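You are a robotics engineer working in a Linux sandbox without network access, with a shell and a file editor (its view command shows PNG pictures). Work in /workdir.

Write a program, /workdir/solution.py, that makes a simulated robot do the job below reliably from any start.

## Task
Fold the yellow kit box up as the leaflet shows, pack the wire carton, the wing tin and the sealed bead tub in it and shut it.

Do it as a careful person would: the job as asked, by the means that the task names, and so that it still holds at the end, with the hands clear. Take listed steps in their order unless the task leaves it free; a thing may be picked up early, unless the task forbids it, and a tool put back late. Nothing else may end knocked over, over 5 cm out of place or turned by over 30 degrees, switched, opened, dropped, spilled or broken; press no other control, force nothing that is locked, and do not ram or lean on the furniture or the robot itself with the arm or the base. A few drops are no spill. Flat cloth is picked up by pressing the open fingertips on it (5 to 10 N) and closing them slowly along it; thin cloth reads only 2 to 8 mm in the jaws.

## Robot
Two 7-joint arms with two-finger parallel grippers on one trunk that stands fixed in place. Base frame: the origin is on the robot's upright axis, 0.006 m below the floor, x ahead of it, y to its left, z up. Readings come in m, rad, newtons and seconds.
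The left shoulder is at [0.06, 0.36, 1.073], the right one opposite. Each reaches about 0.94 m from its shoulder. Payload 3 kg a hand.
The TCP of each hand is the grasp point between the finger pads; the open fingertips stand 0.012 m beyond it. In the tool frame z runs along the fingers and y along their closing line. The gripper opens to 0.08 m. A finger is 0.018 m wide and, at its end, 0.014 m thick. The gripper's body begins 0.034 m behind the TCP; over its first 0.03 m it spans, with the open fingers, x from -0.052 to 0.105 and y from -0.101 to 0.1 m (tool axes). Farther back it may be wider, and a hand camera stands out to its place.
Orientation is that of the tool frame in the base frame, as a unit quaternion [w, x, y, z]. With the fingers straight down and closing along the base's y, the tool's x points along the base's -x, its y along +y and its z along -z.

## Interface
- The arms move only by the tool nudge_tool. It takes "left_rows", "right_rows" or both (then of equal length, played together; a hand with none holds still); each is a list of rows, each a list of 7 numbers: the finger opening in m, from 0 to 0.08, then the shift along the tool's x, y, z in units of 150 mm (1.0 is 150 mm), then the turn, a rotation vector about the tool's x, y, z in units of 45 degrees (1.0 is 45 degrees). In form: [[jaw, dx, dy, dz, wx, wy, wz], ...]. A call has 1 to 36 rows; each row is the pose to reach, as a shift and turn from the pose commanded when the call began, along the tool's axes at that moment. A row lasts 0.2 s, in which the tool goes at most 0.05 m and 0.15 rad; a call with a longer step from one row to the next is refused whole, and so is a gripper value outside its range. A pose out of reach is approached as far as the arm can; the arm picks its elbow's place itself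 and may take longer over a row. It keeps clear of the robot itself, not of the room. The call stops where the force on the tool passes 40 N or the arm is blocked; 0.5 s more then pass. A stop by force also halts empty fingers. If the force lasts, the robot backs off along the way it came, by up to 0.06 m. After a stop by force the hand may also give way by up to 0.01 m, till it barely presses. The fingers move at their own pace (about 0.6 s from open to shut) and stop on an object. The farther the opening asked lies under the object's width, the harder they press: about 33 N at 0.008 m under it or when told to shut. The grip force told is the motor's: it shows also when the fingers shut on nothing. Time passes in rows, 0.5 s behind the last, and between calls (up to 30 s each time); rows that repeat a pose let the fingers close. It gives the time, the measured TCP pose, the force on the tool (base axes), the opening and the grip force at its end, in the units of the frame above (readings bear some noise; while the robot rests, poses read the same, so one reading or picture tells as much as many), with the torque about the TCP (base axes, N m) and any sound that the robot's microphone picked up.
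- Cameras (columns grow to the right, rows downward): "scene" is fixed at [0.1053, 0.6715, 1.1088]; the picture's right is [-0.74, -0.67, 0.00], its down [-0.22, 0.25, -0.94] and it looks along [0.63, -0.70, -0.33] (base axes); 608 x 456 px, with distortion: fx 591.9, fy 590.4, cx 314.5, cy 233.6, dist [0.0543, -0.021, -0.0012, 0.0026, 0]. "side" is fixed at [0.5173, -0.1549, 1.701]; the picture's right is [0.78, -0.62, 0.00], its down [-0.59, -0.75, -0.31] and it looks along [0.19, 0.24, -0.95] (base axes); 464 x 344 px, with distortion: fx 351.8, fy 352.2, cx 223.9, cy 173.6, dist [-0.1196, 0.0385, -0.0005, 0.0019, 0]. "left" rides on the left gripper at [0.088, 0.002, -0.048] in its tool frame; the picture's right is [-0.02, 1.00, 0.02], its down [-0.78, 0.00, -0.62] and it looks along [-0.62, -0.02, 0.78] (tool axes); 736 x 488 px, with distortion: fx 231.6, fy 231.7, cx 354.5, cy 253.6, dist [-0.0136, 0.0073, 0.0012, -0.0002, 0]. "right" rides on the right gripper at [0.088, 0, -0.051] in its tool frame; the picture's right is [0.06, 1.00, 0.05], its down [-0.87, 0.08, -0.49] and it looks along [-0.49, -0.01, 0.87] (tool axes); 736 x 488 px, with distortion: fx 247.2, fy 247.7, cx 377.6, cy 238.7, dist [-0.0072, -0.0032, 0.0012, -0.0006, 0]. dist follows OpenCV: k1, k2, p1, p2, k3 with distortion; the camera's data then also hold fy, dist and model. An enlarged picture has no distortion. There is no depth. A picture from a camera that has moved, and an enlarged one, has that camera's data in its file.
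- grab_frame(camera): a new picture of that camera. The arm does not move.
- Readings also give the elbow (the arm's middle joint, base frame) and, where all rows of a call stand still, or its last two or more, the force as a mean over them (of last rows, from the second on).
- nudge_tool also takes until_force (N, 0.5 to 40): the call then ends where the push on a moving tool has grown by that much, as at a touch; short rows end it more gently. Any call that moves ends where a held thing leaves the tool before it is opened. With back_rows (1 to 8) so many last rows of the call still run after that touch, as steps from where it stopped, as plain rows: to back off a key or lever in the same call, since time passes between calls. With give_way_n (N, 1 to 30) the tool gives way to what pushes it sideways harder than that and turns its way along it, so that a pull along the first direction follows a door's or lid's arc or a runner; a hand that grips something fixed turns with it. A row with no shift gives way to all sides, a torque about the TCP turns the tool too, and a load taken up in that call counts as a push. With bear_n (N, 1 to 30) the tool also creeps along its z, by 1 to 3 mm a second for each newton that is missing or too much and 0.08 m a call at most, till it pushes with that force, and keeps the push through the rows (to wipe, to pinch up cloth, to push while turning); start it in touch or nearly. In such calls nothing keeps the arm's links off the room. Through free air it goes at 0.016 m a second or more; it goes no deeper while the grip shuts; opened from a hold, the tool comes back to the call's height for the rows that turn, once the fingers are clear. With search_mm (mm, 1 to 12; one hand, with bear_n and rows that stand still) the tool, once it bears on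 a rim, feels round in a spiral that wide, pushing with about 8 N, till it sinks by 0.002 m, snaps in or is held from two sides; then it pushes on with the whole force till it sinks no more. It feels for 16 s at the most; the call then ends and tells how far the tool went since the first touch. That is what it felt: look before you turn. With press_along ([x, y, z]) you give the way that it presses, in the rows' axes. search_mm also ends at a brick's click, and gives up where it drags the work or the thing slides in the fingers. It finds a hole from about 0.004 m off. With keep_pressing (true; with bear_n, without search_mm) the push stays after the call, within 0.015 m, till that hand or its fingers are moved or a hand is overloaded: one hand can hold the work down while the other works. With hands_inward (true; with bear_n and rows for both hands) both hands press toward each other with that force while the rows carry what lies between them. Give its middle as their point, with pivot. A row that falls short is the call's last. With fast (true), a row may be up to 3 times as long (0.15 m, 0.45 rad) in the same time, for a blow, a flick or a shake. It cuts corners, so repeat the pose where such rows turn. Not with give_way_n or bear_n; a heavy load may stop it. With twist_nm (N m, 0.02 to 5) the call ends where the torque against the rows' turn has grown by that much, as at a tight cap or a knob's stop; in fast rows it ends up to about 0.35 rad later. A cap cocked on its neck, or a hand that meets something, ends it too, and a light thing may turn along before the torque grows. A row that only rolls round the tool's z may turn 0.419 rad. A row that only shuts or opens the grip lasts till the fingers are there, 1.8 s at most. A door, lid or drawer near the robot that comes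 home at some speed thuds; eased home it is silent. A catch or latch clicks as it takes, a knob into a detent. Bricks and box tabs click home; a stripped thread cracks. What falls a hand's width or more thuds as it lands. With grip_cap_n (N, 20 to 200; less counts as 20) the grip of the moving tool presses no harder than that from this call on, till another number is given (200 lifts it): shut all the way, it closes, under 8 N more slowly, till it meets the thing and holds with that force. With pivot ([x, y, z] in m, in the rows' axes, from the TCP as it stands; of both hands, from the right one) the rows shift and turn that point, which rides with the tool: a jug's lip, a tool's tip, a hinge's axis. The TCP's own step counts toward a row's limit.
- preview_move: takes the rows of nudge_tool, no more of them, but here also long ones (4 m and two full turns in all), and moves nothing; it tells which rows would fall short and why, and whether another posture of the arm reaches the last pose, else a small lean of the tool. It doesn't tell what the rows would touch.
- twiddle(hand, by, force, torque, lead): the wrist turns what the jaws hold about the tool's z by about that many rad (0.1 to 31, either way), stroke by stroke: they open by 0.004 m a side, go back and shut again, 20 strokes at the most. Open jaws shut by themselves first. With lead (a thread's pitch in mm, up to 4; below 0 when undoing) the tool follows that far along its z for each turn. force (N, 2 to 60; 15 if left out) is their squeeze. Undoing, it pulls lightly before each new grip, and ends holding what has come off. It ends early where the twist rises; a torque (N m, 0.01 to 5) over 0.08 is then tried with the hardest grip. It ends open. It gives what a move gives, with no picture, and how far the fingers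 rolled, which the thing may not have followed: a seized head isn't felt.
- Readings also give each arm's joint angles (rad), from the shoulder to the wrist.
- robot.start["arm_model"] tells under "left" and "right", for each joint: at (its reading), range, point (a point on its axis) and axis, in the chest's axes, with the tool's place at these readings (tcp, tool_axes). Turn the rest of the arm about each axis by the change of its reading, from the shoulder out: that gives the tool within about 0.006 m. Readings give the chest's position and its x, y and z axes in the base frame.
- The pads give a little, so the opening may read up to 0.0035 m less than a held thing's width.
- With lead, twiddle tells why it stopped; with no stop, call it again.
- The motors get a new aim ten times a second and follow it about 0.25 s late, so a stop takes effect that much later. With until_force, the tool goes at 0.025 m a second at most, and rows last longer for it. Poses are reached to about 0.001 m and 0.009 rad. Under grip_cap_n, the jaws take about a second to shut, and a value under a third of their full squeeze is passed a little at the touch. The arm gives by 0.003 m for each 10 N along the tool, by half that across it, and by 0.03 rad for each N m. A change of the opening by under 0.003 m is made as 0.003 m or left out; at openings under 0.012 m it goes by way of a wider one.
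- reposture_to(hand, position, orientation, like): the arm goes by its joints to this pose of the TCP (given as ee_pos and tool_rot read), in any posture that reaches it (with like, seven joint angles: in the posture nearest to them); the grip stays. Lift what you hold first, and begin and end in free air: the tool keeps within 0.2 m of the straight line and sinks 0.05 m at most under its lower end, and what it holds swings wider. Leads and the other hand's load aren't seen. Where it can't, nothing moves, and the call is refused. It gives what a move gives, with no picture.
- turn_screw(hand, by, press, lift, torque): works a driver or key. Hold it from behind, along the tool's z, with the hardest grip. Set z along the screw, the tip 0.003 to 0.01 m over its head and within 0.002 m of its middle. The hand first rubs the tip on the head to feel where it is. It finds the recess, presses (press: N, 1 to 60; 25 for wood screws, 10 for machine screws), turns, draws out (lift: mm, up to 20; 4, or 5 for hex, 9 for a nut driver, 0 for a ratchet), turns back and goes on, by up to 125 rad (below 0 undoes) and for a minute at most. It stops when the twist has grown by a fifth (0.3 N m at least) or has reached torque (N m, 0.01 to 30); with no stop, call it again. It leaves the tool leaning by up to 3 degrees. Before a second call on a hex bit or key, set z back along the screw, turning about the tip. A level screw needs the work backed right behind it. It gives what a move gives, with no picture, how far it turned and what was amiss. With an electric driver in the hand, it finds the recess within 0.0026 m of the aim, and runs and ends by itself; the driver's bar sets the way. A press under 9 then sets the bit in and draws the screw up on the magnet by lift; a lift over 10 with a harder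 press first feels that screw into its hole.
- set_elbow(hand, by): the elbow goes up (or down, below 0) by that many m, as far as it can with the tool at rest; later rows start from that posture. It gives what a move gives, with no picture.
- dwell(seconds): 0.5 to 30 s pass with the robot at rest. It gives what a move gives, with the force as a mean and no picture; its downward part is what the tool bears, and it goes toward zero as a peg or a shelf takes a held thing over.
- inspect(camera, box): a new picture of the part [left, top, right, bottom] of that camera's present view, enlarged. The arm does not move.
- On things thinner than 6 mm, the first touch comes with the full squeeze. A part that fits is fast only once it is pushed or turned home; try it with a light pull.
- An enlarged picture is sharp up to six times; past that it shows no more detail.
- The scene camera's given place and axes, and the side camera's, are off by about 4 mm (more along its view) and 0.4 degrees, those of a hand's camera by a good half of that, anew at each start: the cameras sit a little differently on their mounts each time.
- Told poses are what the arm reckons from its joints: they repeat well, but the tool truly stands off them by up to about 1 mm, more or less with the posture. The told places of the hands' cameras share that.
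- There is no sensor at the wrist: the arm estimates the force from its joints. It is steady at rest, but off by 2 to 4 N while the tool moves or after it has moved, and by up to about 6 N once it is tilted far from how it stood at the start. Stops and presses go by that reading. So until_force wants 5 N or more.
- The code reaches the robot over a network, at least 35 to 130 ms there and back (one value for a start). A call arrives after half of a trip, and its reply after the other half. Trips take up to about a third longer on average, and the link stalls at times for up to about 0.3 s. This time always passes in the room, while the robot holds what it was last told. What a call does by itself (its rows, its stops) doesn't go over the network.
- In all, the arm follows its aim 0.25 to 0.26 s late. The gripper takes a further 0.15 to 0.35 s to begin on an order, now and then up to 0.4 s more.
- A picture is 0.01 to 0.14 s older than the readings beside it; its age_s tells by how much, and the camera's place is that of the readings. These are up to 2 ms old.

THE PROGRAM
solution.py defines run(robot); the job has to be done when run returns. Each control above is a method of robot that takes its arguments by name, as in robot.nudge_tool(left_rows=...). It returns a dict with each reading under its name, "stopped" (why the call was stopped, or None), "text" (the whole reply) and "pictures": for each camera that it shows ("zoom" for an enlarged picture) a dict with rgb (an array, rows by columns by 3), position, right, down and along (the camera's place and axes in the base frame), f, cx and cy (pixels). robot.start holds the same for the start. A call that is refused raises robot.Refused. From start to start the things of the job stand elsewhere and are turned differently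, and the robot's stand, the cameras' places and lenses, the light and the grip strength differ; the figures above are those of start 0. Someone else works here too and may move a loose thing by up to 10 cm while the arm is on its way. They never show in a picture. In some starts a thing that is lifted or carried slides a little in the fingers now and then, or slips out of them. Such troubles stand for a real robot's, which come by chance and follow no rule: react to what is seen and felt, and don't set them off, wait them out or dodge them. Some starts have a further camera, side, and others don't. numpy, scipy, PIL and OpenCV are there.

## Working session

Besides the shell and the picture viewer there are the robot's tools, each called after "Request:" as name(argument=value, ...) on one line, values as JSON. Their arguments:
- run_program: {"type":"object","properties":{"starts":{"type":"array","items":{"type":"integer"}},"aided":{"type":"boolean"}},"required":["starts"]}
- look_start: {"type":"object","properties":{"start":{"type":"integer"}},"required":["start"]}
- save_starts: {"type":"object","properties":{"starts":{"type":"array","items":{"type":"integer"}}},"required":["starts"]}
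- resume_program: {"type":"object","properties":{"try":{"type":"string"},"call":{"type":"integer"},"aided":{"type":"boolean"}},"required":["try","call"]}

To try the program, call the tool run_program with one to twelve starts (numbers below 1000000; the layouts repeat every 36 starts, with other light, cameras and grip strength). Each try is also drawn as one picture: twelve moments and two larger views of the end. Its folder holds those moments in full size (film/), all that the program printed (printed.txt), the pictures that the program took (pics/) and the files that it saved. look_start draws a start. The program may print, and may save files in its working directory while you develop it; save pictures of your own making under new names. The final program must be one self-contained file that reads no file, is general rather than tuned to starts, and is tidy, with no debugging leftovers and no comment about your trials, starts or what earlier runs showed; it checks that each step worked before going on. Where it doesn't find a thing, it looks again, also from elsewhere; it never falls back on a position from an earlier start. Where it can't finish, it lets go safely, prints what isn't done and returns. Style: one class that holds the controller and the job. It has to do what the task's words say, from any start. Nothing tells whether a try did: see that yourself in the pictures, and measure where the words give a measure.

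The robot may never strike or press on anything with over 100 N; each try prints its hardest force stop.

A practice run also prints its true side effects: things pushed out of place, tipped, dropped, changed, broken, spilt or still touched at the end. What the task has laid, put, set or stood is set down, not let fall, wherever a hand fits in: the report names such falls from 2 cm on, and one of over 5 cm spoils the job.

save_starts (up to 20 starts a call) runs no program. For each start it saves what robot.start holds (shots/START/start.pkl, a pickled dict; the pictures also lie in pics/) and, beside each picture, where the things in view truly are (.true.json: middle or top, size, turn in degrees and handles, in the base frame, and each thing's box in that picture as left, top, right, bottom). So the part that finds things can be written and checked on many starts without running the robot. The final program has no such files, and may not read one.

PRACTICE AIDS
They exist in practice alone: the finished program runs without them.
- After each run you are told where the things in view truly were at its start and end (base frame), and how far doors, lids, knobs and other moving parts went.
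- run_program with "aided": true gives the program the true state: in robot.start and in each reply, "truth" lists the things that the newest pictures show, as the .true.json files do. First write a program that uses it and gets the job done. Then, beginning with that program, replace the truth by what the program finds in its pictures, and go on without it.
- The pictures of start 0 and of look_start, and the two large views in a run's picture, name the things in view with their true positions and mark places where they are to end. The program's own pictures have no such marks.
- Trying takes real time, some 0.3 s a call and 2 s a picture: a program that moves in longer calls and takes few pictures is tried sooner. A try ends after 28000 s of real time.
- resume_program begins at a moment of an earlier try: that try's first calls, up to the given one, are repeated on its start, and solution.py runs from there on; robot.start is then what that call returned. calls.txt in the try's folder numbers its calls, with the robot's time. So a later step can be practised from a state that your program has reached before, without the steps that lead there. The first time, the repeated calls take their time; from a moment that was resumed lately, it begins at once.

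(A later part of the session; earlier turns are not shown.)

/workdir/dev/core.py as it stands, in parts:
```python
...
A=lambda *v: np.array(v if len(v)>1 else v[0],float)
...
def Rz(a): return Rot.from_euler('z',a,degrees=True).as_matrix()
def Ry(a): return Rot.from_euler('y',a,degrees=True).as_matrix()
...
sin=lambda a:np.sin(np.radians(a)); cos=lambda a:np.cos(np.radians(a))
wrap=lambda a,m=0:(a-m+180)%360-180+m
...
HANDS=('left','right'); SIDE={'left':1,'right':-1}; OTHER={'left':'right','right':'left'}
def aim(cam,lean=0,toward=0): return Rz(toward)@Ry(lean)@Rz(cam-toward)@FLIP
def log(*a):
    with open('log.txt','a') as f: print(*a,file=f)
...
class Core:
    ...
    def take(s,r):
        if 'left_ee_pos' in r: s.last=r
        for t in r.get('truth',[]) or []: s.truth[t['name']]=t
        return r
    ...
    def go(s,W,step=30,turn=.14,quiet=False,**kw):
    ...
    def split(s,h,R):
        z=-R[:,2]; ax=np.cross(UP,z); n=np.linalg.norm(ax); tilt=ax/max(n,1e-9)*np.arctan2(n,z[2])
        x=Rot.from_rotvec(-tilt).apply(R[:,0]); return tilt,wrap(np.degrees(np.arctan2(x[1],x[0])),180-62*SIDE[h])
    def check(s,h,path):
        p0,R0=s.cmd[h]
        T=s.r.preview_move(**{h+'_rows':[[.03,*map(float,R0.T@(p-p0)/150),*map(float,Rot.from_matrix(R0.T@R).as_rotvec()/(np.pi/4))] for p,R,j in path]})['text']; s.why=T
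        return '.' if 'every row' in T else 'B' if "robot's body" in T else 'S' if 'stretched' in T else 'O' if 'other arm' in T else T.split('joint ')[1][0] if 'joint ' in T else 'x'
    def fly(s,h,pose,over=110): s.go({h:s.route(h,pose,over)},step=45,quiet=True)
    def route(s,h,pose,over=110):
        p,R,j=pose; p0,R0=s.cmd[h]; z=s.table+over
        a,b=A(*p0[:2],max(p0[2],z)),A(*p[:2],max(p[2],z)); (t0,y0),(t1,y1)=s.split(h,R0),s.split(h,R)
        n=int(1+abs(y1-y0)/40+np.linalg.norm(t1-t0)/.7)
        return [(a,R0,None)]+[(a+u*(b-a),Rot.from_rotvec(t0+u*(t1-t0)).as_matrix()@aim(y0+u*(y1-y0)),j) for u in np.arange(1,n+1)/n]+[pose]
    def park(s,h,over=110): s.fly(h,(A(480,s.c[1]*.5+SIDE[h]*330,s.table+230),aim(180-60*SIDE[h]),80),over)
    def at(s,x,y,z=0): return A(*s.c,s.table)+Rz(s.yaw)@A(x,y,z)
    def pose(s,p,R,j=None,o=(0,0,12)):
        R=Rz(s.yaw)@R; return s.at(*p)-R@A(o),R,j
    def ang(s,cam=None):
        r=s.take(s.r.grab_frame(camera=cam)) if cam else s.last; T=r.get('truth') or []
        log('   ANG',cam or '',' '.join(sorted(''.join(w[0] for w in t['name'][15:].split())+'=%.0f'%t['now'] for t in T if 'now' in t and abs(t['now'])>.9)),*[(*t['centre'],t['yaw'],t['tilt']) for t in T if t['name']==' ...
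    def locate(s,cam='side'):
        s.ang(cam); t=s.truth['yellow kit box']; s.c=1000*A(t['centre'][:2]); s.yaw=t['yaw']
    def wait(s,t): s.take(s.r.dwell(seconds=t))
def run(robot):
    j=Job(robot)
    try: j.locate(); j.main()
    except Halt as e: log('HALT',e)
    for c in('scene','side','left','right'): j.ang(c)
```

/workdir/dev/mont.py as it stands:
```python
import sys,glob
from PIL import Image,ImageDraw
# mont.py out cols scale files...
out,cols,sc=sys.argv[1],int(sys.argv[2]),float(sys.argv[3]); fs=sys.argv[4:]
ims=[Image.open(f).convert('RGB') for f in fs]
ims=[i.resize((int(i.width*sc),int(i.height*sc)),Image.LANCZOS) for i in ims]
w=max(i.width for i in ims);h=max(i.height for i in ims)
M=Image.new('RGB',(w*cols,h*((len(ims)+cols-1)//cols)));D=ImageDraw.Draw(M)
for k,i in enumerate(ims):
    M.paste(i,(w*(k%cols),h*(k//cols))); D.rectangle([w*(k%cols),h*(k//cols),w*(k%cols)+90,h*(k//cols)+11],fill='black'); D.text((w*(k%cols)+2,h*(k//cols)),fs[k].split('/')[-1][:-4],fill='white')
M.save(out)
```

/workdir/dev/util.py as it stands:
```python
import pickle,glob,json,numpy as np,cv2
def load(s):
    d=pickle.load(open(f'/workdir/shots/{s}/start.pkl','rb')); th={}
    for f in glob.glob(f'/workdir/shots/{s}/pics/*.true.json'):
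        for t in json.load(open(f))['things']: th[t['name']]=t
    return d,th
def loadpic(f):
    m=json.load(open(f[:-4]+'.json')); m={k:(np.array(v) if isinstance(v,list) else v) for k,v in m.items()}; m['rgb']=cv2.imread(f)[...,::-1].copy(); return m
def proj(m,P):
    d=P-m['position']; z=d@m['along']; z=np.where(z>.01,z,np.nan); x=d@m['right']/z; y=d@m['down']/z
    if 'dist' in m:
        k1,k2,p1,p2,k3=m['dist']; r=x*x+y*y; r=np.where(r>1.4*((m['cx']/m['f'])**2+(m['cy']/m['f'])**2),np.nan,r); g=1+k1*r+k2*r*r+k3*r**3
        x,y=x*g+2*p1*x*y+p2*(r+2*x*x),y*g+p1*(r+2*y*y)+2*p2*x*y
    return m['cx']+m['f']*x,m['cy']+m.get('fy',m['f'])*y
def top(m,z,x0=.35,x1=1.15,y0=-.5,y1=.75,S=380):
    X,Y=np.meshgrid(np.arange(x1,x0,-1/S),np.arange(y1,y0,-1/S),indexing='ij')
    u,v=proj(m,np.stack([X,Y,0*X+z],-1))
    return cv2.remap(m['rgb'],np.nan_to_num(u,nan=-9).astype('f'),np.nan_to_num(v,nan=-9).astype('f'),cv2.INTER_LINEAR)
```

```bash
cd /workdir
cat > dev/kin.py <<'E'
import numpy as np,sys
sys.path.insert(0,'/workdir/dev')
from util import load
exec(open('/workdir/dev/core.py').read().split('class Halt')[0])
class Arm:
    def __init__(s,m,chest):
        s.q0=A(m['at']); s.lo,s.hi=A(m['range']).T; s.P=1000*(A(m['point'])+chest); s.ax=A(m['axis']); s.ax/=np.linalg.norm(s.ax,axis=1)[:,None]; s.tcp=1000*(A(m['tcp'])+chest); s.R=A(m['tool_axes']).T
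    def fk(s,q):
        R=np.eye(3); t=np.zeros(3); P=[]; X=[]
        for M,p,a in zip(Rot.from_rotvec(s.ax*(q-s.q0)[:,None]).as_matrix(),s.P,s.ax):
            P.append(R@p+t); X.append(R@a); t=t+R@(p-M@p); R=R@M
        return R@s.tcp+t,R@s.R,A(P),A(X)
    def ik(s,q,p,R,pull=0,rest=None,n=30):
        for i in range(n):
            t,M,P,X=s.fk(q); e=np.r_[(p-t)/300,Rot.from_matrix(R@M.T).as_rotvec()]
            J=np.c_[np.cross(X,t-P)/300,X].T; Ji=J.T@np.linalg.inv(J@J.T+1e-4*np.eye(6)); d=Ji@e
            if pull: d+=pull*(np.eye(7)-Ji@J)@(rest-q)
            q=np.clip(q+d*min(1,.3/max(1e-9,abs(d).max())),s.lo,s.hi)
            if not pull and abs(e).max()<1e-3: break
        return q,abs(e).max()
d,_=load(16); ARM={h:Arm(d['arm_model'][h],A(d['chest position'])) for h in HANDS}
if __name__=='__main__':
    np.set_printoptions(precision=2)
    a=ARM['left']; print(a.fk(A(0.597, 0.696, -0.255, 1.874, -2.848, -0.574, 1.536))[::2])
    for c,yaw in(((555,118),-11),((520,330),-10),((630,330),-10),((520,120),10),((520,-70),30)):
      for sw in(0,.7,1.2):
        G=lambda u:(A(*c,745)+Rz(yaw)@A(-76.5-35*cos(u),40,35*sin(u)),Rz(yaw)@Ry(u-90)@aim(90))
        q,e=a.ik(A(-sw*.8,.2,sw,2.,0,.8,-1.),*G(122),n=100); out=[]
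        for u in range(122,13,-6):
            q,e=a.ik(q,*G(u)); out.append((*q,e))
        o=A(out); print(c,yaw,sw,o[0,:7],o[-1,:7],'min j6 %.2f err %.3f'%(o[:,5].min(),o[:,7].max()),'elb',a.fk(q)[2][3].round(),'wr',a.fk(q)[2][5].round())
E
python3 dev/kin.py
```

```text
(array([486.51, 171.73, 784.11]), array([[  60.1 ,  359.8 , 1072.9 ],
       [  60.1 ,  359.8 , 1072.9 ],
       [ 227.66,  245.93, 1315.38],
       [ 290.05,  228.67, 1264.16],
       [ 566.68,  159.9 ,  993.97],
       [ 566.68,  159.9 ,  993.97],
       [ 483.3 ,  172.65,  884.05]]))
(555, 118) -11 0 [ 0.17  0.63  0.2   1.99 -0.03  1.09 -1.37] [ 2.24  1.73 -0.66  2.67  0.61 -0.58  0.23] min j6 -0.58 err 0.463 elb [-88.  92. 959.] wr [237. 257. 814.]
(555, 118) -11 0.7 [-0.25  0.75  0.64  1.97 -0.36  1.14 -1.14] [ 0.21  0.65  0.28  2.71 -2.86  1.57  1.46] min j6 -0.04 err 0.007 elb [ 305.  284. 1276.] wr [280. 222. 888.]
(555, 118) -11 1.2 [-0.39  0.85  0.8   1.96 -0.51  1.19 -1.04] [ 0.21  0.65  0.28  2.71 -2.86  1.57  1.46] min j6 0.15 err 0.024 elb [ 305.  284. 1275.] wr [280. 222. 888.]
(520, 330) -10 0 [-0.04  0.47  0.03  2.27 -0.14  0.96 -1.65] [-2.24  1.73  0.41  2.83 -0.71 -0.58 -3.55] min j6 -0.58 err 0.478 elb [-99. 616. 949.] wr [187. 377. 826.]
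(520, 330) -10 0.7 [-0.57  0.55  0.53  2.25 -0.44  1.03 -1.43] [-2.24  1.73  0.41  2.83 -0.71 -0.58 -3.55] min j6 -0.58 err 0.478 elb [-99. 616. 949.] wr [187. 377. 826.]
(520, 330) -10 1.2 [-0.79  0.64  0.74  2.24 -0.6   1.1  -1.31] [-2.79  1.73  0.31  2.53 -2.86  0.08 -1.54] min j6 0.03 err 0.307 elb [-212.  487.  946.] wr [106. 464. 717.]
(630, 330) -10 0 [-0.04  0.69  0.04  1.84 -0.13  1.17 -1.67] [-1.73  1.73  0.75  2.58 -0.57 -0.58 -3.28] min j6 -0.58 err 0.427 elb [ 68. 668. 964.] wr [302. 391. 811.]
(630, 330) -10 0.7 [-0.47  0.78  0.5   1.82 -0.46  1.24 -1.45] [-1.73  1.73  0.75  2.58 -0.57 -0.58 -3.28] min j6 -0.58 err 0.423 elb [ 68. 668. 964.] wr [302. 391. 811.]
(630, 330) -10 1.2 [-0.63  0.86  0.69  1.81 -0.61  1.31 -1.35] [-2.52  1.73  0.6   2.44 -2.86  0.28 -1.13] min j6 -0.01 err 0.502 elb [-158.  573.  956.] wr [170. 557. 741.]
(520, 120) 10 0 [ 0.16  0.53  0.23  2.2   0.22  0.92 -1.19] [ 2.57  1.71 -0.7   2.66  0.66 -0.09  0.18] min j6 -0.47 err 0.001 elb [-167.  150.  966.] wr [195. 191. 819.]
(520, 120) 10 0.7 [-0.32  0.66  0.68  2.2  -0.16  0.92 -0.91] [ 1.09  0.64 -0.08  2.58 -1.97  1.31  1.66] min j6 0.08 err 0.001 elb [ 185.  137. 1277.] wr [229. 101. 889.]
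(520, 120) 10 1.2 [-0.48  0.76  0.83  2.19 -0.33  0.95 -0.79] [ 0.68  0.66  0.26  2.6  -2.07  1.51  1.58] min j6 0.21 err 0.001 elb [ 246.  182. 1274.] wr [227. 108. 889.]
(520, -70) 30 0 [ 0.36  0.71  0.36  1.93  0.4   0.79 -0.7 ] [ 1.9   1.14 -0.71  1.84 -0.7   1.    0.91] min j6 0.43 err 0.000 elb [   9.   46. 1149.] wr [ 218. -136.  871.]
(520, -70) 30 0.7 [-0.01  0.88  0.74  1.94 -0.08  0.74 -0.39] [ 1.39  0.94 -0.16  1.79 -1.18  1.34  1.12] min j6 0.50 err 0.000 elb [ 126.   64. 1195.] wr [ 228. -148.  880.]
(520, -70) 30 1.2 [-0.11  0.96  0.84  1.94 -0.25  0.76 -0.28] [ 1.23  0.93  0.02  1.78 -1.3   1.44  1.15] min j6 0.55 err 0.000 elb [ 159.   74. 1196.] wr [ 229. -150.  881.]
```

```bash
cd /workdir && cat > dev/j3.py <<'E'
class Job(Core):
    def main(s):
        s.fly('left',(A(520,350,980),aim(150),80)); s.fly('right',(A(450,-480,980),aim(240),80)); h='left'
        for x in(510,560,620):
            for yf in(-70,60,150,240,350):
              out=[]
              for yaw in(-15,0,15,30):
                s.c=A(x,yf); s.yaw=yaw
                for g,dg in((-1,33),(-1,20),(-1,0),(1,0),(1,20),(1,33)):
                    G=lambda a,r=35,dx=0:s.pose((-76.5-r*cos(a)+dx,40,1.5+r*sin(a)),Ry(a-90)@aim(90*g,dg,90*g),0,(0,0,0))
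                    out.append(s.check(h,s.route(h,G(15,dx=-30))+[G(a) for a in(15,35,50,65,90,105,120)]))
                out.append(' | ')
              log(h[0],x,'%4d'%yf,''.join(out))
E
cat dev/core.py dev/j3.py > solution.py
```

```text
(no output)
```

Request:
run_program(starts=[16], aided=true)

```text
start 16: the program ran to its end; ended at 49 s after 367 calls; force stops 0; side effects: none; picture: runs/026_start16/film.png
truly, at the start (base frame, m): yellow kit box middle [0.682, 0.075, 0.747], turned -1.0 degrees; wire carton middle [0.741, -0.137, 0.754], turned 63.0 degrees; yellow kit box inside top [0.682, 0.077, 0.749], turned -1.0 degrees; wing tin middle [0.661, -0.159, 0.754], turned 122.0 degrees; sealed bead tub middle [0.562, -0.139, 0.756], turned 136.0 degrees; round punch middle [0.571, -0.302, 0.774], turned -73.0 degrees; round punch middle [0.612, -0.29, 0.774], turned -73.0 degrees; round punch middle [0.654, -0.277, 0.774], turned -73.0 degrees; yellow kit box left back ear middle [0.585, 0.171, 0.747], turned to 0.0 degrees (shut 90.0, open 0.0); yellow kit box left lid wing middle [0.597, 0.263, 0.747], turned to 0.0 degrees (shut 90.0, open 0.0); round punch middle [0.695, -0.265, 0.774], turned -73.0 degrees; guide plate middle [0.609, -0.454, 0.753], turned -91.0 degrees; punch stand middle [0.674, -0.271, 0.753], turned -73.0 degrees; round punch middle [0.736, -0.253, 0.774], turned -73.0 degrees; cutter die middle [0.721, -0.437, 0.771], turned -97.0 degrees; yellow kit box left side middle [0.582, 0.077, 0.747], turned to -0.0 degrees (shut 90.0, open 0.0)
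truly, at the end (base frame, m): yellow kit box middle [0.682, 0.075, 0.747], turned -1.0 degrees; wire carton middle [0.741, -0.137, 0.754], turned 63.0 degrees; yellow kit box inside top [0.682, 0.077, 0.749], turned -1.0 degrees; wing tin middle [0.661, -0.159, 0.754], turned 122.0 degrees; sealed bead tub middle [0.562, -0.139, 0.756], turned 136.0 degrees; yellow kit box left lid wing middle [0.597, 0.263, 0.747], turned to 0.0 degrees (shut 90.0, open 0.0); guide plate middle [0.609, -0.454, 0.753], turned -91.0 degrees; yellow kit box lid flap middle [0.688, 0.343, 0.747], turned to 0.0 degrees (shut 90.0, open 0.0); round punch middle [0.571, -0.302, 0.774], turned -73.0 degrees; yellow kit box lid middle [0.686, 0.258, 0.747], turned to 0.0 degrees (shut 90.0, open 0.0); yellow kit box left back ear middle [0.585, 0.171, 0.747], turned to 0.0 degrees (shut 90.0, open 0.0); round punch middle [0.612, -0.29, 0.774], turned -73.0 degrees; yellow kit box back wall middle [0.684, 0.169, 0.747], turned to -0.0 degrees (shut 90.0, open 0.0); round punch middle [0.654, -0.277, 0.774], turned -73.0 degrees; cutter die middle [0.721, -0.437, 0.771], turned -97.0 degrees; yellow kit box right lid wing middle [0.775, 0.259, 0.747], turned to 0.0 degrees (shut 90.0, open 0.0)
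truly, parts that move: yellow kit box left back ear turns from 90 (shut) to 0 (open) degrees: 0 at the start, 0 to 0 on the way, 0 at the end; yellow kit box left lid wing turns from 90 (shut) to 0 (open) degrees: 0 at the start, 0 to 0 on the way, 0 at the end; yellow kit box left side turns from 90 (shut) to 0 (open) degrees: -0 at the start, -0 to -0 on the way, -0 at the end; yellow kit box lid flap turns from 90 (shut) to 0 (open) degrees: 0 at the start, 0 to 0 on the way, 0 at the end; yellow kit box lid turns from 90 (shut) to 0 (open) degrees: 0 at the start, 0 to 0 on the way, 0 at the end; yellow kit box back wall turns from 90 (shut) to 0 (open) degrees: -0 at the start, -0 to -0 on the way, -0 at the end; yellow kit box right lid wing turns from 90 (shut) to 0 (open) degrees: 0 at the start, 0 to 0 on the way, 0 at the end
```

```bash
cd /workdir && dev/L 100 200 | grep -v ANG
```

```text
runs/026_start16 10:04:01
l 510  -70 BBB.55 | BBB.51 | B5B... | BB5... | 
l 510   60 BB2554 | 22B.15 | 55B.65 | BB5... | 
l 510  150 BB55BB | 2BB.54 | 55B.55 | 254.5. | 
l 510  240 BB44B4 | BB2244 | 5BB.24 | 55B.52 | 
l 510  350 24144. | BB4444 | B4BBB4 | BBB.4B | 
l 560  -70 B5B.55 | BBB.55 | B5B..5 | BB5... | 
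l 560   60 5BB155 | B5B.15 | 55B.51 | B55... | 
l 560  150 BB5522 | B5B.55 | 52B.55 | 556... | 
l 560  240 22522. | 52BB52 | 54B.55 | 555.55 | 
l 560  350 25.2.. | 22552. | 55245B | 545.B5 | 
l 620  -70 252.55 | BB..1B | B5B..5 | 225... | 
l 620   60 522155 | B52.55 | 553..1 | BB5..5 | 
l 620  150 22555. | 2.2.55 | 55B.55 | 555..5 | 
l 620  240 22552. | .22152 | 552.55 | 55...5 | 
l 620  350 25.2.. | 22552. | 522.55 | 552.55 | 
```

```bash
cd /workdir
cat > dev/job.py <<'E'
ITEMS=('wire carton','wing tin','sealed bead tub')
class Steps(Core):
    def T(s,u,v): return s.edge+Rz(s.edge_yaw)[:2,:2]@A(u,v)
    def uv(s,p): return Rz(-s.edge_yaw)[:2,:2]@(p[:2]-s.edge)
    def items(s): return [s.uv(1000*A(s.truth[n]['centre'])) for n in ITEMS if n in s.truth]
    def drag(s,h,com,yaw):
        for i in range(10):
            d=com-s.at(0,51)[:2]; a=wrap(yaw-s.yaw)
            if np.linalg.norm(d)<10 and abs(a)<6: return
            ex=Rz(s.yaw)[:2,0]; rho2=190.**2; r=A(-61,132)
            k=np.linalg.solve([rho2/(rho2+r*r),-r/(rho2+r*r)],[d@ex,np.radians(a)])
            n=int(np.argmax(abs(k)))
            if k[0]*k[1]<0 and abs(k).min()>12 and k[n]*(d@ex)<.5*abs(k[n])*min(abs(k[n]),80): n=1-n
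            d=(d+(k[n]-d@ex)*ex)/.9; d*=min(1,90/np.linalg.norm(d)); log('drag',n,k,d)
            c0=s.at(0,51+r[n])[:2]-d*.3
            P=lambda u,z:(A(*(c0+u*d),s.table+z+12),aim(130),0)
            s.fly(h,P(0,12),35); s.go({h:[P(0,7),P(0,4.5),P(0,2.5),P(0,.5),P(0,.5),P(1,.5),P(1,.5),P(1,20)]},step=15,quiet=True); s.locate(None)
    def wall(s,g,a,y,cam,dg=0,r=35,j=0,hinge=76.5,dz=0):
        return s.pose((g*(hinge+r*cos(a)),y,1.5+r*sin(a)+dz),Ry(g*(90-a))@aim(cam,dg,cam),j,(0,0,0))
    def grip(s,h,j,n=1):
        s.go({h:[(*s.cmd[h],j)]*n},quiet=j>0)
    def carry(s,h,stops):
        p,R=s.cmd[h]; p=Rz(-s.yaw)@(p-s.at(0,0)); R=Rz(-s.yaw)@R; path=[]
        for com,yaw in stops:
            c0,y0=s.at(0,51)[:2],s.yaw; n=int(abs(yaw-y0)/5)+1
            for u in np.arange(1,n+1)/n:
                s.yaw=y0+u*(yaw-y0); s.c=c0+u*(com-c0)-51*Rz(s.yaw)[:2,1]; path.append(s.pose(p+2*UP,R,None,(0,0,0)))
        s.go({h:path+[s.pose(p,R,None,(0,0,0))]},step=15)
    def leave(s,h,j=30,back=45):
        s.grip(h,j); p,R=s.cmd[h]; s.go({h:[(p-back*R[:,2],R,j)]},quiet=True)
    def sides(s):
        s.park('right'); it=s.items()
        vr=max(v+np.sqrt(max(0,280**2-(u-55)**2)) for u,v in it); vF=max(max(v for u,v in it)+185,s.uv(A(500,20))[1])
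        com=s.T(55,vr); al=np.degrees(np.arctan2(com[1]-360,com[0]-170))
        s.drag('left',com,np.clip(s.yaw,min(al+35,32),35)); s.locate()
        s.fly('left',s.wall(-1,15,42,90,r=68,j=40,dz=-8)); s.go({'left':[s.wall(-1,15,42,90,j=40)]}); s.grip('left',0)
        s.go({'left':[s.wall(-1,a,42,90) for a in np.linspace(15,121,16)]}); s.ang('scene'); s.wait(15)
        s.go({'left':[s.wall(-1,a,42,90) for a in np.linspace(121,78,7)]})
        s.carry('left',[(com,s.edge_yaw-90),(s.T(51,vF),s.edge_yaw-90)]); s.leave('left'); s.park('left'); s.locate()
        W=lambda a,**k:s.wall(1,a,k.pop('y',-50),-90,22,**k)
        s.fly('right',W(5,r=70,j=30,y=-64,dz=-3)); s.go({'right':[W(5,j=30)]}); s.grip('right',0)
        s.go({'right':[W(a) for a in np.linspace(5,119,17)]}); s.ang('scene'); s.wait(15)
        s.go({'right':[W(a) for a in np.linspace(119,75,7)]}); s.leave('right'); s.locate()
    def ears(s):
        for g,h in((-1,'left'),(1,'right')):
            o=OTHER[h]
            s.fly(o,s.wall(g*-1,72,0,-90 if g<0 else 90,r=75,j=36)); s.go({o:[s.wall(-g,72,0,-90 if g<0 else 90,j=36)]},quiet=True); s.grip(o,0)
            M=Ry(g*18)
            for f in(1,-1):
                def P(e,z=28,off=0):
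                    n=off+2.5+9*abs(cos(e))+15*abs(sin(e))
                    return s.pose(A(g*76.5,f*68.5,1.5)+M@A(-g*(30*sin(e)-n*cos(e)),f*(30*cos(e)+n*sin(e)),z),M@aim(90-90*g),0)
                s.fly(h,P(0,70,10),85); s.go({h:[P(0,28,10)]+[P(e) for e in range(10,141,10)]},step=12); s.ang(h); s.wait(10)
                s.go({h:[P(e) for e in range(130,59,-14)]+[P(60,70)]},quiet=True); s.ang()
            s.park(h); s.leave(o); s.locate()
        s.park('left'); s.locate()
E
cat > dev/m.py <<'E'
class Job(Steps):
    def main(s): s.sides(); s.ears()
E
cat > dev/B <<'E'
#!/bin/bash
cd /workdir; printf "class Job(Steps):\n    def main(s): $1\n" > dev/m.py; cat dev/core.py dev/job.py dev/m.py > solution.py
E
chmod +x dev/B; dev/B "s.sides(); s.ears()"
```

```text
(no output)
```

Request:
run_program(starts=[16], aided=true)

```text
start 16: the program ran to its end; ended at 104 s after 40 calls; force stops 0; side effects: kit box right side is still touched; kit box left back ear is still touched; picture: runs/027_start16/film.png
truly, at the start (base frame, m): yellow kit box middle [0.682, 0.075, 0.747], turned -1.0 degrees; wire carton middle [0.741, -0.137, 0.754], turned 63.0 degrees; yellow kit box inside top [0.682, 0.077, 0.749], turned -1.0 degrees; wing tin middle [0.661, -0.159, 0.754], turned 122.0 degrees; sealed bead tub middle [0.562, -0.139, 0.756], turned 136.0 degrees; round punch middle [0.571, -0.302, 0.774], turned -73.0 degrees; round punch middle [0.612, -0.29, 0.774], turned -73.0 degrees; round punch middle [0.654, -0.277, 0.774], turned -73.0 degrees; yellow kit box left back ear middle [0.585, 0.171, 0.747], turned to 0.0 degrees (shut 90.0, open 0.0); yellow kit box left lid wing middle [0.597, 0.263, 0.747], turned to 0.0 degrees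 (shut 90.0, open 0.0); round punch middle [0.695, -0.265, 0.774], turned -73.0 degrees; guide plate middle [0.609, -0.454, 0.753], turned -91.0 degrees; punch stand middle [0.674, -0.271, 0.753], turned -73.0 degrees; round punch middle [0.736, -0.253, 0.774], turned -73.0 degrees; cutter die middle [0.721, -0.437, 0.771], turned -97.0 degrees; yellow kit box left side middle [0.582, 0.077, 0.747], turned to -0.0 degrees (shut 90.0, open 0.0)
truly, at the end (base frame, m): yellow kit box middle [0.483, 0.045, 0.754], turned -90.0 degrees; wire carton middle [0.741, -0.137, 0.754], turned 63.0 degrees; yellow kit box inside top [0.485, 0.045, 0.755], turned -90.0 degrees; wing tin middle [0.661, -0.159, 0.754], turned 122.0 degrees; sealed bead tub middle [0.562, -0.139, 0.756], turned 136.0 degrees; yellow kit box right side middle [0.482, -0.038, 0.768], turned to 79.5 degrees (shut 90.0, open 0.0); yellow kit box left back ear middle [0.561, 0.094, 0.783], turned to 66.3 degrees (shut 90.0, open 0.0); yellow kit box back wall middle [0.578, 0.044, 0.757], turned to -3.8 degrees (shut 90.0, open 0.0); yellow kit box right back ear middle [0.575, -0.038, 0.772], turned to 0.2 degrees (shut 90.0, open 0.0); yellow kit box left side middle [0.483, 0.117, 0.783], turned to 93.7 degrees (shut 90.0, open 0.0); yellow kit box right front ear middle [0.385, -0.037, 0.763], turned to 0.1 degrees (shut 90.0, open 0.0); yellow kit box left lid wing middle [0.67, 0.132, 0.766], turned to 0.2 degrees (shut 90.0, open 0.0); yellow kit box lid middle [0.667, 0.044, 0.757], turned to 1.3 degrees (shut 90.0, open 0.0); yellow kit box front wall middle [0.389, 0.046, 0.749], turned to 0.1 degrees (shut 90.0, open 0.0); yellow kit box wall top middle [0.363, 0.046, 0.748], turned to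 -0.0 degrees (shut 90.0, open 0.0); yellow kit box inner wall middle [0.338, 0.046, 0.746], turned to -0.0 degrees (shut 90.0, open 0.0)
truly, parts that move: yellow kit box left back ear turns from 90 (shut) to 0 (open) degrees: 0 at the start, 0 to 66.3 on the way, 66.3 at the end; yellow kit box left lid wing turns from 90 (shut) to 0 (open) degrees: 0 at the start, 0 to 0.2 on the way, 0.2 at the end; yellow kit box left side turns from 90 (shut) to 0 (open) degrees: -0 at the start, -0 to 120.8 on the way, 93.7 at the end; yellow kit box lid turns from 90 (shut) to 0 (open) degrees: 0 at the start, 0 to 1.3 on the way, 1.3 at the end; yellow kit box back wall turns from 90 (shut) to 0 (open) degrees: -0 at the start, -3.9 to -0 on the way, -3.8 at the end; yellow kit box right lid wing turns from 90 (shut) to 0 (open) degrees: 0 at the start, 0 to 0.2 on the way, 0.2 at the end; yellow kit box lid flap turns from 90 (shut) to 0 (open) degrees: 0 at the start, 0 to 0 on the way, 0 at the end; yellow kit box right back ear turns from 90 (shut) to 0 (open) degrees: 0 at the start, 0 to 0.2 on the way, 0.2 at the end
```

```bash
cd /workdir && dev/L 100 220
```

```text
runs/027_start16 10:07:54
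   ANG side  (0.682, 0.075, 0.747, -1.0, 0)
drag 1 [-86.9 -92.4] [-89.1  13. ]
   ANG   (0.627, 0.087, 0.747, 8.0, 0)
drag 0 [-70.8 -18.7] [-80.   4.]
   ANG   (0.557, 0.091, 0.747, 3.0, 0)
drag 1 [ -4.2 -12.7] [-14.1  -1.8]
   ANG   (0.55, 0.089, 0.747, 4.0, 0)
   ANG side  (0.55, 0.089, 0.747, 4.0, 0)
 l e=[-0.5  0.1 -0.3] F=[-0.6  3.2  3.4] o=40.1/0 
 l e=[-0.3  0.1  0.2] F=[-0.7  3.2  4.2] o=2.7/42 
 l e=[-0.4 -0.2  1.6] F=[ 1.  -0.4  4.5] o=2.7/42 
   ANG scene ls=121 (0.549, 0.089, 0.747, 4.0, 0)
 l e=[-0.1  0.2  0.9] F=[0.7 1.1 1.2] o=2.7/42 
 l e=[-0.1  0.3  1.9] F=[-0.8  1.3  6.2] o=2.7/42 
   ANG side ls=71 (0.487, 0.048, 0.747, -90.0, 0)
 r e=[0.7 0.5 0. ] F=[ 0.1  1.4 -1.5] o=30.3/0 
 r e=[0.5 0.4 0.2] F=[ 0.2  1.6 -1.4] o=2.7/42 
 r e=[0.5 0.1 0.7] F=[-0.8 -0.7  3.2] o=2.7/42 
   ANG scene ls=71 rs=118 (0.486, 0.049, 0.747, -90.0, 0)
 r e=[ 0.4 -0.   0.5] F=[ 0.  -1.1  0.8] o=2.7/42 
   ANG side ls=71 rs=70 (0.487, 0.049, 0.747, -90.0, 0)
 r e=[ 0.4  0.5 -0.1] F=[-0.3 -1.   0.2] o=2.7/42 
 l e=[26.7  5.   1.7] F=[6.7 6.8 1.8] o=0.0/33  left hand out of reach, approached as far as the arm can: row 16 (row 16: the arm would meet the other arm; short by 0.006 m and 0.0 rad)
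HALT reach
   ANG scene bw=-4 l=1 lbe=66 ls=94 rs=79 (0.483, 0.045, 0.754, -90.0, 6)
   ANG side bw=-4 l=1 lbe=66 ls=94 rs=79 (0.483, 0.045, 0.754, -90.0, 6)
   ANG left bw=-4 l=1 lbe=66 ls=94 rs=80 (0.483, 0.045, 0.754, -90.0, 6)
   ANG right bw=-4 l=1 lbe=66 ls=94 rs=80 (0.483, 0.045, 0.754, -90.0, 6)
```

```bash
cd /workdir && cat > dev/V <<'E'
#!/bin/bash
cd /workdir; d=${2:-$(ls -d runs/* | tail -1)}; python3 dev/mont.py pics/m.png 2 ${3:-0.9} $(ls $d/pics/*.png | tail -${1:-4})
E
chmod +x dev/V; dev/V; grep -n . runs/027_start16/calls.txt | sed -n 28,37p
```

```text
28:28 90.2 s nudge_tool
29:29 91.4 s nudge_tool
30:30 92.5 s nudge_tool
31:31 92.6 s grab_frame
32:32 94.4 s nudge_tool
33:33 95.4 s nudge_tool
34:34 96.6 s nudge_tool
35:35 99.2 s nudge_tool
36:36 103.0 s nudge_tool
37:37 103.1 s grab_frame
```

View /workdir/pics/m.png

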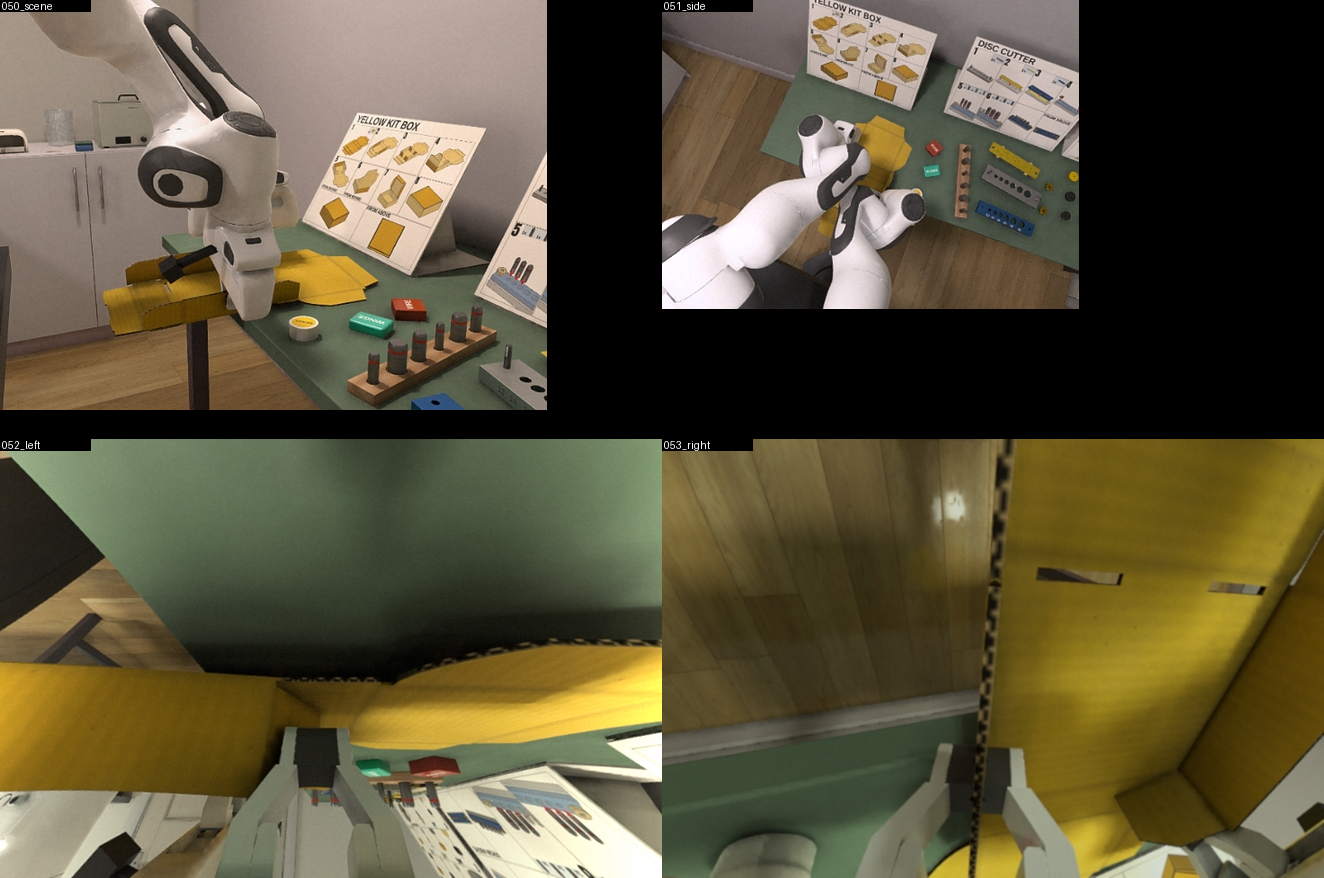

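```bash
cd /workdir && python3 - <<'E'
import sys; sys.path.insert(0,'dev')
from kin import *
np.set_printoptions(precision=2)
for h in HANDS:
  g=SIDE[h]
  for sw in(0,.8,1.3):
    q,e=ARM[h].ik(A(-g*sw,.5,g*sw,2.2,0,.9,-g*.5),A(500,g*330,980),aim(180-60*g),n=100); print(h,q,e,ARM[h].fk(q)[2][3].round())
s=open('dev/core.py').read()
s=s.replace("    def park(s,h,over=110): s.fly(h,(A(480,s.c[1]*.5+SIDE[h]*330,s.table+230),aim(180-60*SIDE[h]),80),over)","""    def park(s,h,over=110):
        g=SIDE[h]; p,R=A(500,s.c[1]*.5+g*330,s.table+230),aim(180-60*g); s.fly(h,(p,R,80),over); s.q(h)
        x,y,z,w=map(float,Rot.from_matrix(R).as_quat())
        s.take(s.r.reposture_to(hand=h,position=(p/1000).tolist(),orientation=[w,x,y,z],like=[-1.1*g,.7,1.0*g,2.3,-.7*g,1.1,-.5*g])); s.cmd[h]=(p,R); s.q(h)
    def q(s,*hs):
        for h in hs or HANDS: log('   q',h[0],np.round(s.last[h+'_joint angles'],2).tolist(),np.round(1000*A(s.last[h+'_elbow'])))""")
s=s.replace("except Halt as e: log('HALT',e)","except Halt as e: log('HALT',e); j.q()")
open('dev/core.py','w').write(s)
s=open('dev/job.py').read()
s=s.replace("s.wall(g*-1,72,","s.wall(-g,76,").replace("s.wall(-g,72,","s.wall(-g,76,").replace("(30*sin(e)-n*cos(e))","(30*sin(e)-n*cos(e)+min(e,14)*cos(e))").replace("s.ang(h); s.wait(10)","s.ang(h); s.q(); s.wait(10)")
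open('dev/job.py','w').write(s)
E
dev/B "s.park('left'); s.park('right'); s.ears()"
```

```text
left [ 0.01 -0.19  0.06  2.54  0.02  0.79 -0.99] 3.4894646353222926e-05 [  82.  355. 1399.]
left [-0.92 -0.34  0.99  2.53  0.38  0.84 -1.26] 0.0003359752984365135 [  78.  269. 1386.]
left [-2.    0.38  2.07  2.52 -0.45  0.86 -0.65] 1.1471779018950533e-05 [  92.  463. 1381.]
right [-0.02 -0.19  0.09  2.54  0.02  0.79 -1.  ] 2.809014398129269e-05 [  82. -353. 1399.]
right [ 0.93 -0.29 -0.87  2.53 -0.3   0.82 -0.76] 0.000918171986496613 [  88. -428. 1391.]
right [ 2.25  0.32 -2.18  2.53  0.36  0.83 -1.25] 6.915142311451442e-07 [  78. -274. 1388.]
```

Request:
resume_program(try="027_start16", call=30, aided=true)

```text
start 16: the program ran to its end; ended at 215 s after 48 calls; force stops 0; side effects: none; picture: runs/028_start16/film.png
truly, at the start (base frame, m): yellow kit box middle [0.682, 0.075, 0.747], turned -1.0 degrees; wire carton middle [0.741, -0.137, 0.754], turned 63.0 degrees; yellow kit box inside top [0.682, 0.077, 0.749], turned -1.0 degrees; wing tin middle [0.661, -0.159, 0.754], turned 122.0 degrees; sealed bead tub middle [0.562, -0.139, 0.756], turned 136.0 degrees; round punch middle [0.571, -0.302, 0.774], turned -73.0 degrees; round punch middle [0.612, -0.29, 0.774], turned -73.0 degrees; round punch middle [0.654, -0.277, 0.774], turned -73.0 degrees; yellow kit box left back ear middle [0.585, 0.171, 0.747], turned to 0.0 degrees (shut 90.0, open 0.0); yellow kit box left lid wing middle [0.597, 0.263, 0.747], turned to 0.0 degrees (shut 90.0, open 0.0); round punch middle [0.695, -0.265, 0.774], turned -73.0 degrees; guide plate middle [0.609, -0.454, 0.753], turned -91.0 degrees; punch stand middle [0.674, -0.271, 0.753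], turned -73.0 degrees; round punch middle [0.736, -0.253, 0.774], turned -73.0 degrees; cutter die middle [0.721, -0.437, 0.771], turned -97.0 degrees; yellow kit box left side middle [0.582, 0.077, 0.747], turned to -0.0 degrees (shut 90.0, open 0.0)
truly, at the end (base frame, m): yellow kit box middle [0.493, 0.049, 0.747], turned -89.0 degrees; wire carton middle [0.741, -0.137, 0.754], turned 63.0 degrees; yellow kit box inside top [0.494, 0.049, 0.748], turned -89.0 degrees; wing tin middle [0.661, -0.159, 0.754], turned 122.0 degrees; sealed bead tub middle [0.562, -0.139, 0.756], turned 136.0 degrees; round punch middle [0.571, -0.302, 0.774], turned -73.0 degrees; round punch middle [0.612, -0.29, 0.774], turned -73.0 degrees; round punch middle [0.654, -0.277, 0.774], turned -73.0 degrees; round punch middle [0.695, -0.265, 0.774], turned -73.0 degrees; punch stand middle [0.674, -0.271, 0.753], turned -73.0 degrees; guide plate middle [0.609, -0.454, 0.753], turned -91.0 degrees; yellow kit box left side middle [0.491, 0.132, 0.768], turned to 71.6 degrees (shut 90.0, open 0.0); round punch middle [0.736, -0.253, 0.774], turned -73.0 degrees; yellow kit box left back ear middle [0.576, 0.115, 0.776], turned to 49.2 degrees (shut 90.0, open 0.0); yellow kit box left front ear middle [0.4, 0.115, 0.772], turned to 36.1 degrees (shut 90.0, open 0.0); cutter die middle [0.721, -0.437, 0.771], turned -97.0 degrees
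truly, parts that move: yellow kit box left back ear turns from 90 (shut) to 0 (open) degrees: 0 at the start, 0 to 86.5 on the way, 49.2 at the end; yellow kit box left lid wing turns from 90 (shut) to 0 (open) degrees: 0 at the start, 0 to 1.4 on the way, 1.4 at the end; yellow kit box left side turns from 90 (shut) to 0 (open) degrees: -0 at the start, -0 to 120.8 on the way, 71.6 at the end; yellow kit box lid turns from 90 (shut) to 0 (open) degrees: 0 at the start, -1.1 to 6.5 on the way, -1.1 at the end; yellow kit box back wall turns from 90 (shut) to 0 (open) degrees: -0 at the start, -11.6 to -0 on the way, -0.9 at the end; yellow kit box right lid wing turns from 90 (shut) to 0 (open) degrees: 0 at the start, 0 to 1.4 on the way, 1.3 at the end; yellow kit box lid flap turns from 90 (shut) to 0 (open) degrees: 0 at the start, 0 to 0 on the way, 0 at the end; yellow kit box right back ear turns from 90 (shut) to 0 (open) degrees: 0 at the start, 0 to 26.7 on the way, 8.8 at the end
```

```bash
cd /workdir && dev/L 100 220
```

```text
runs/028_start16 10:12:37
   ANG side ls=71 rs=70 (0.487, 0.049, 0.747, -90.0, 0)
   q l [-2.13, 0.33, 2.13, 2.53, -0.38, 0.83, -0.75] [  87.  449. 1386.]
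   q l [-0.25, -0.19, 0.27, 2.54, 0.06, 0.78, -1.08] [  84.  344. 1398.]
   q r [2.28, 0.3, -2.16, 2.52, 0.35, 0.82, -1.18] [  79. -277. 1388.]
   q r [1.14, -0.32, -1.03, 2.52, -0.38, 0.83, -0.64] [  99. -444. 1386.]
 r e=[0.  0.1 0.4] F=[-1.   0.2  2.1] o=2.7/42 
 l e=[3.4 2.  2.1] F=[8.5 4.6 1.1] o=0.0/29 
   ANG left bw=-4 lbe=86 ls=92 rs=81 (0.473, 0.047, 0.75, -84.0, 6)
   q l [-0.12, 0.55, 0.52, 2.3, 0.15, 0.25, -1.4] [ 289.  345. 1306.]
   q r [1.24, 0.59, -0.55, 2.23, 1.17, 0.51, -0.3] [ 176. -151. 1296.]
   ANG  bw=-3 lbe=50 ls=71 rs=76 (0.486, 0.049, 0.747, -91.0, 4)
 l e=[-3.6  2.9 -0.3] F=[-9.6 10.1  2.2] o=0.0/29 
   ANG left bw=-5 fw=-11 lbe=50 lfe=63 ls=97 rlw=1 rs=82 (0.505, 0.04, 0.752, -100.0, 6)
   q l [-0.13, 0.39, 0.68, 2.63, 0.54, 0.06, -1.61] [ 246.  332. 1340.]
   q r [1.24, 0.6, -0.56, 2.23, 1.18, 0.49, -0.26] [ 177. -151. 1295.]
   ANG  bw=-3 fw=-2 lbe=49 lfe=36 ls=69 rlw=1 rs=75 (0.487, 0.05, 0.747, -91.0, 5)
   q l [-1.03, -0.35, 1.04, 2.53, 0.41, 0.84, -1.34] [  85.  264. 1384.]
   q l [-0.24, -0.19, 0.25, 2.55, 0.07, 0.77, -1.09] [  84.  345. 1398.]
   ANG side bw=-1 fw=-2 lbe=49 lfe=36 ls=69 rlw=1 rs=70 (0.487, 0.049, 0.747, -91.0, 2)
 l e=[-0.2  0.   0.9] F=[ 1.7 -1.7  2. ] o=2.7/42 
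 r e=[ 6.5 -6.2  2.6] F=[  8.7 -12.8   1.7] o=0.0/33 
   ANG right bw=-11 fw=-1 l=6 lbe=49 lfe=36 ls=80 rbe=27 rlw=1 rs=115 (0.474, 0.055, 0.749, -99.0, 5)
   q l [0.07, 0.44, 0.38, 2.48, 0.31, 0.17, -3.08] [ 260.  316. 1328.]
   q r [0.96, 0.61, -0.36, 2.07, 1.03, 0.5, -1.78] [ 223. -177. 1289.]
   ANG  bw=-3 fw=-1 l=-1 lbe=49 lfe=36 ls=76 rbe=12 rlw=1 rs=70 (0.49, 0.049, 0.746, -90.0, 5)
 r e=[-3.3 -3.4 -1. ] F=[-12.5 -12.1   2.2] o=0.0/32 
   ANG right bw=-4 fw=-12 lbe=49 lfe=36 llw=1 ls=84 rbe=9 rfe=21 rs=123 (0.513, 0.057, 0.756, -77.0, 8)
   q l [0.07, 0.44, 0.37, 2.47, 0.33, 0.17, -3.04] [ 261.  315. 1326.]
   q r [0.87, 0.41, -0.06, 2.39, 1.13, 0.26, -1.82] [ 194. -208. 1329.]
   ANG  bw=-3 fw=-2 lbe=49 lfe=36 llw=1 ls=76 rbe=9 rfe=10 rs=72 (0.493, 0.048, 0.746, -89.0, 6)
   q r [0.51, -0.18, -0.39, 2.54, -0.09, 0.78, -0.86] [  90. -379. 1398.]
   q r [1.14, -0.32, -1.02, 2.52, -0.37, 0.82, -0.65] [  99. -443. 1386.]
   ANG side fw=-2 lbe=49 lfe=36 llw=1 ls=72 rbe=9 rfe=10 rs=72 (0.493, 0.049, 0.747, -89.0, 1)
   q l [-0.24, -0.19, 0.25, 2.55, 0.06, 0.78, -1.08] [  84.  345. 1398.]
   q l [-0.24, -0.19, 0.25, 2.55, 0.06, 0.78, -1.08] [  84.  345. 1398.]
   ANG side lbe=49 lfe=36 ls=72 (0.493, 0.049, 0.747, -89.0, 1)
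   ANG scene lbe=49 lfe=36 ls=72 (0.493, 0.049, 0.747, -89.0, 1)
   ANG side lbe=49 lfe=36 ls=72 (0.493, 0.049, 0.747, -89.0, 1)
   ANG left lbe=49 lfe=36 ls=72 (0.493, 0.049, 0.747, -89.0, 1)
   ANG right lbe=49 lfe=36 ls=72 (0.493, 0.049, 0.747, -89.0, 1)
```

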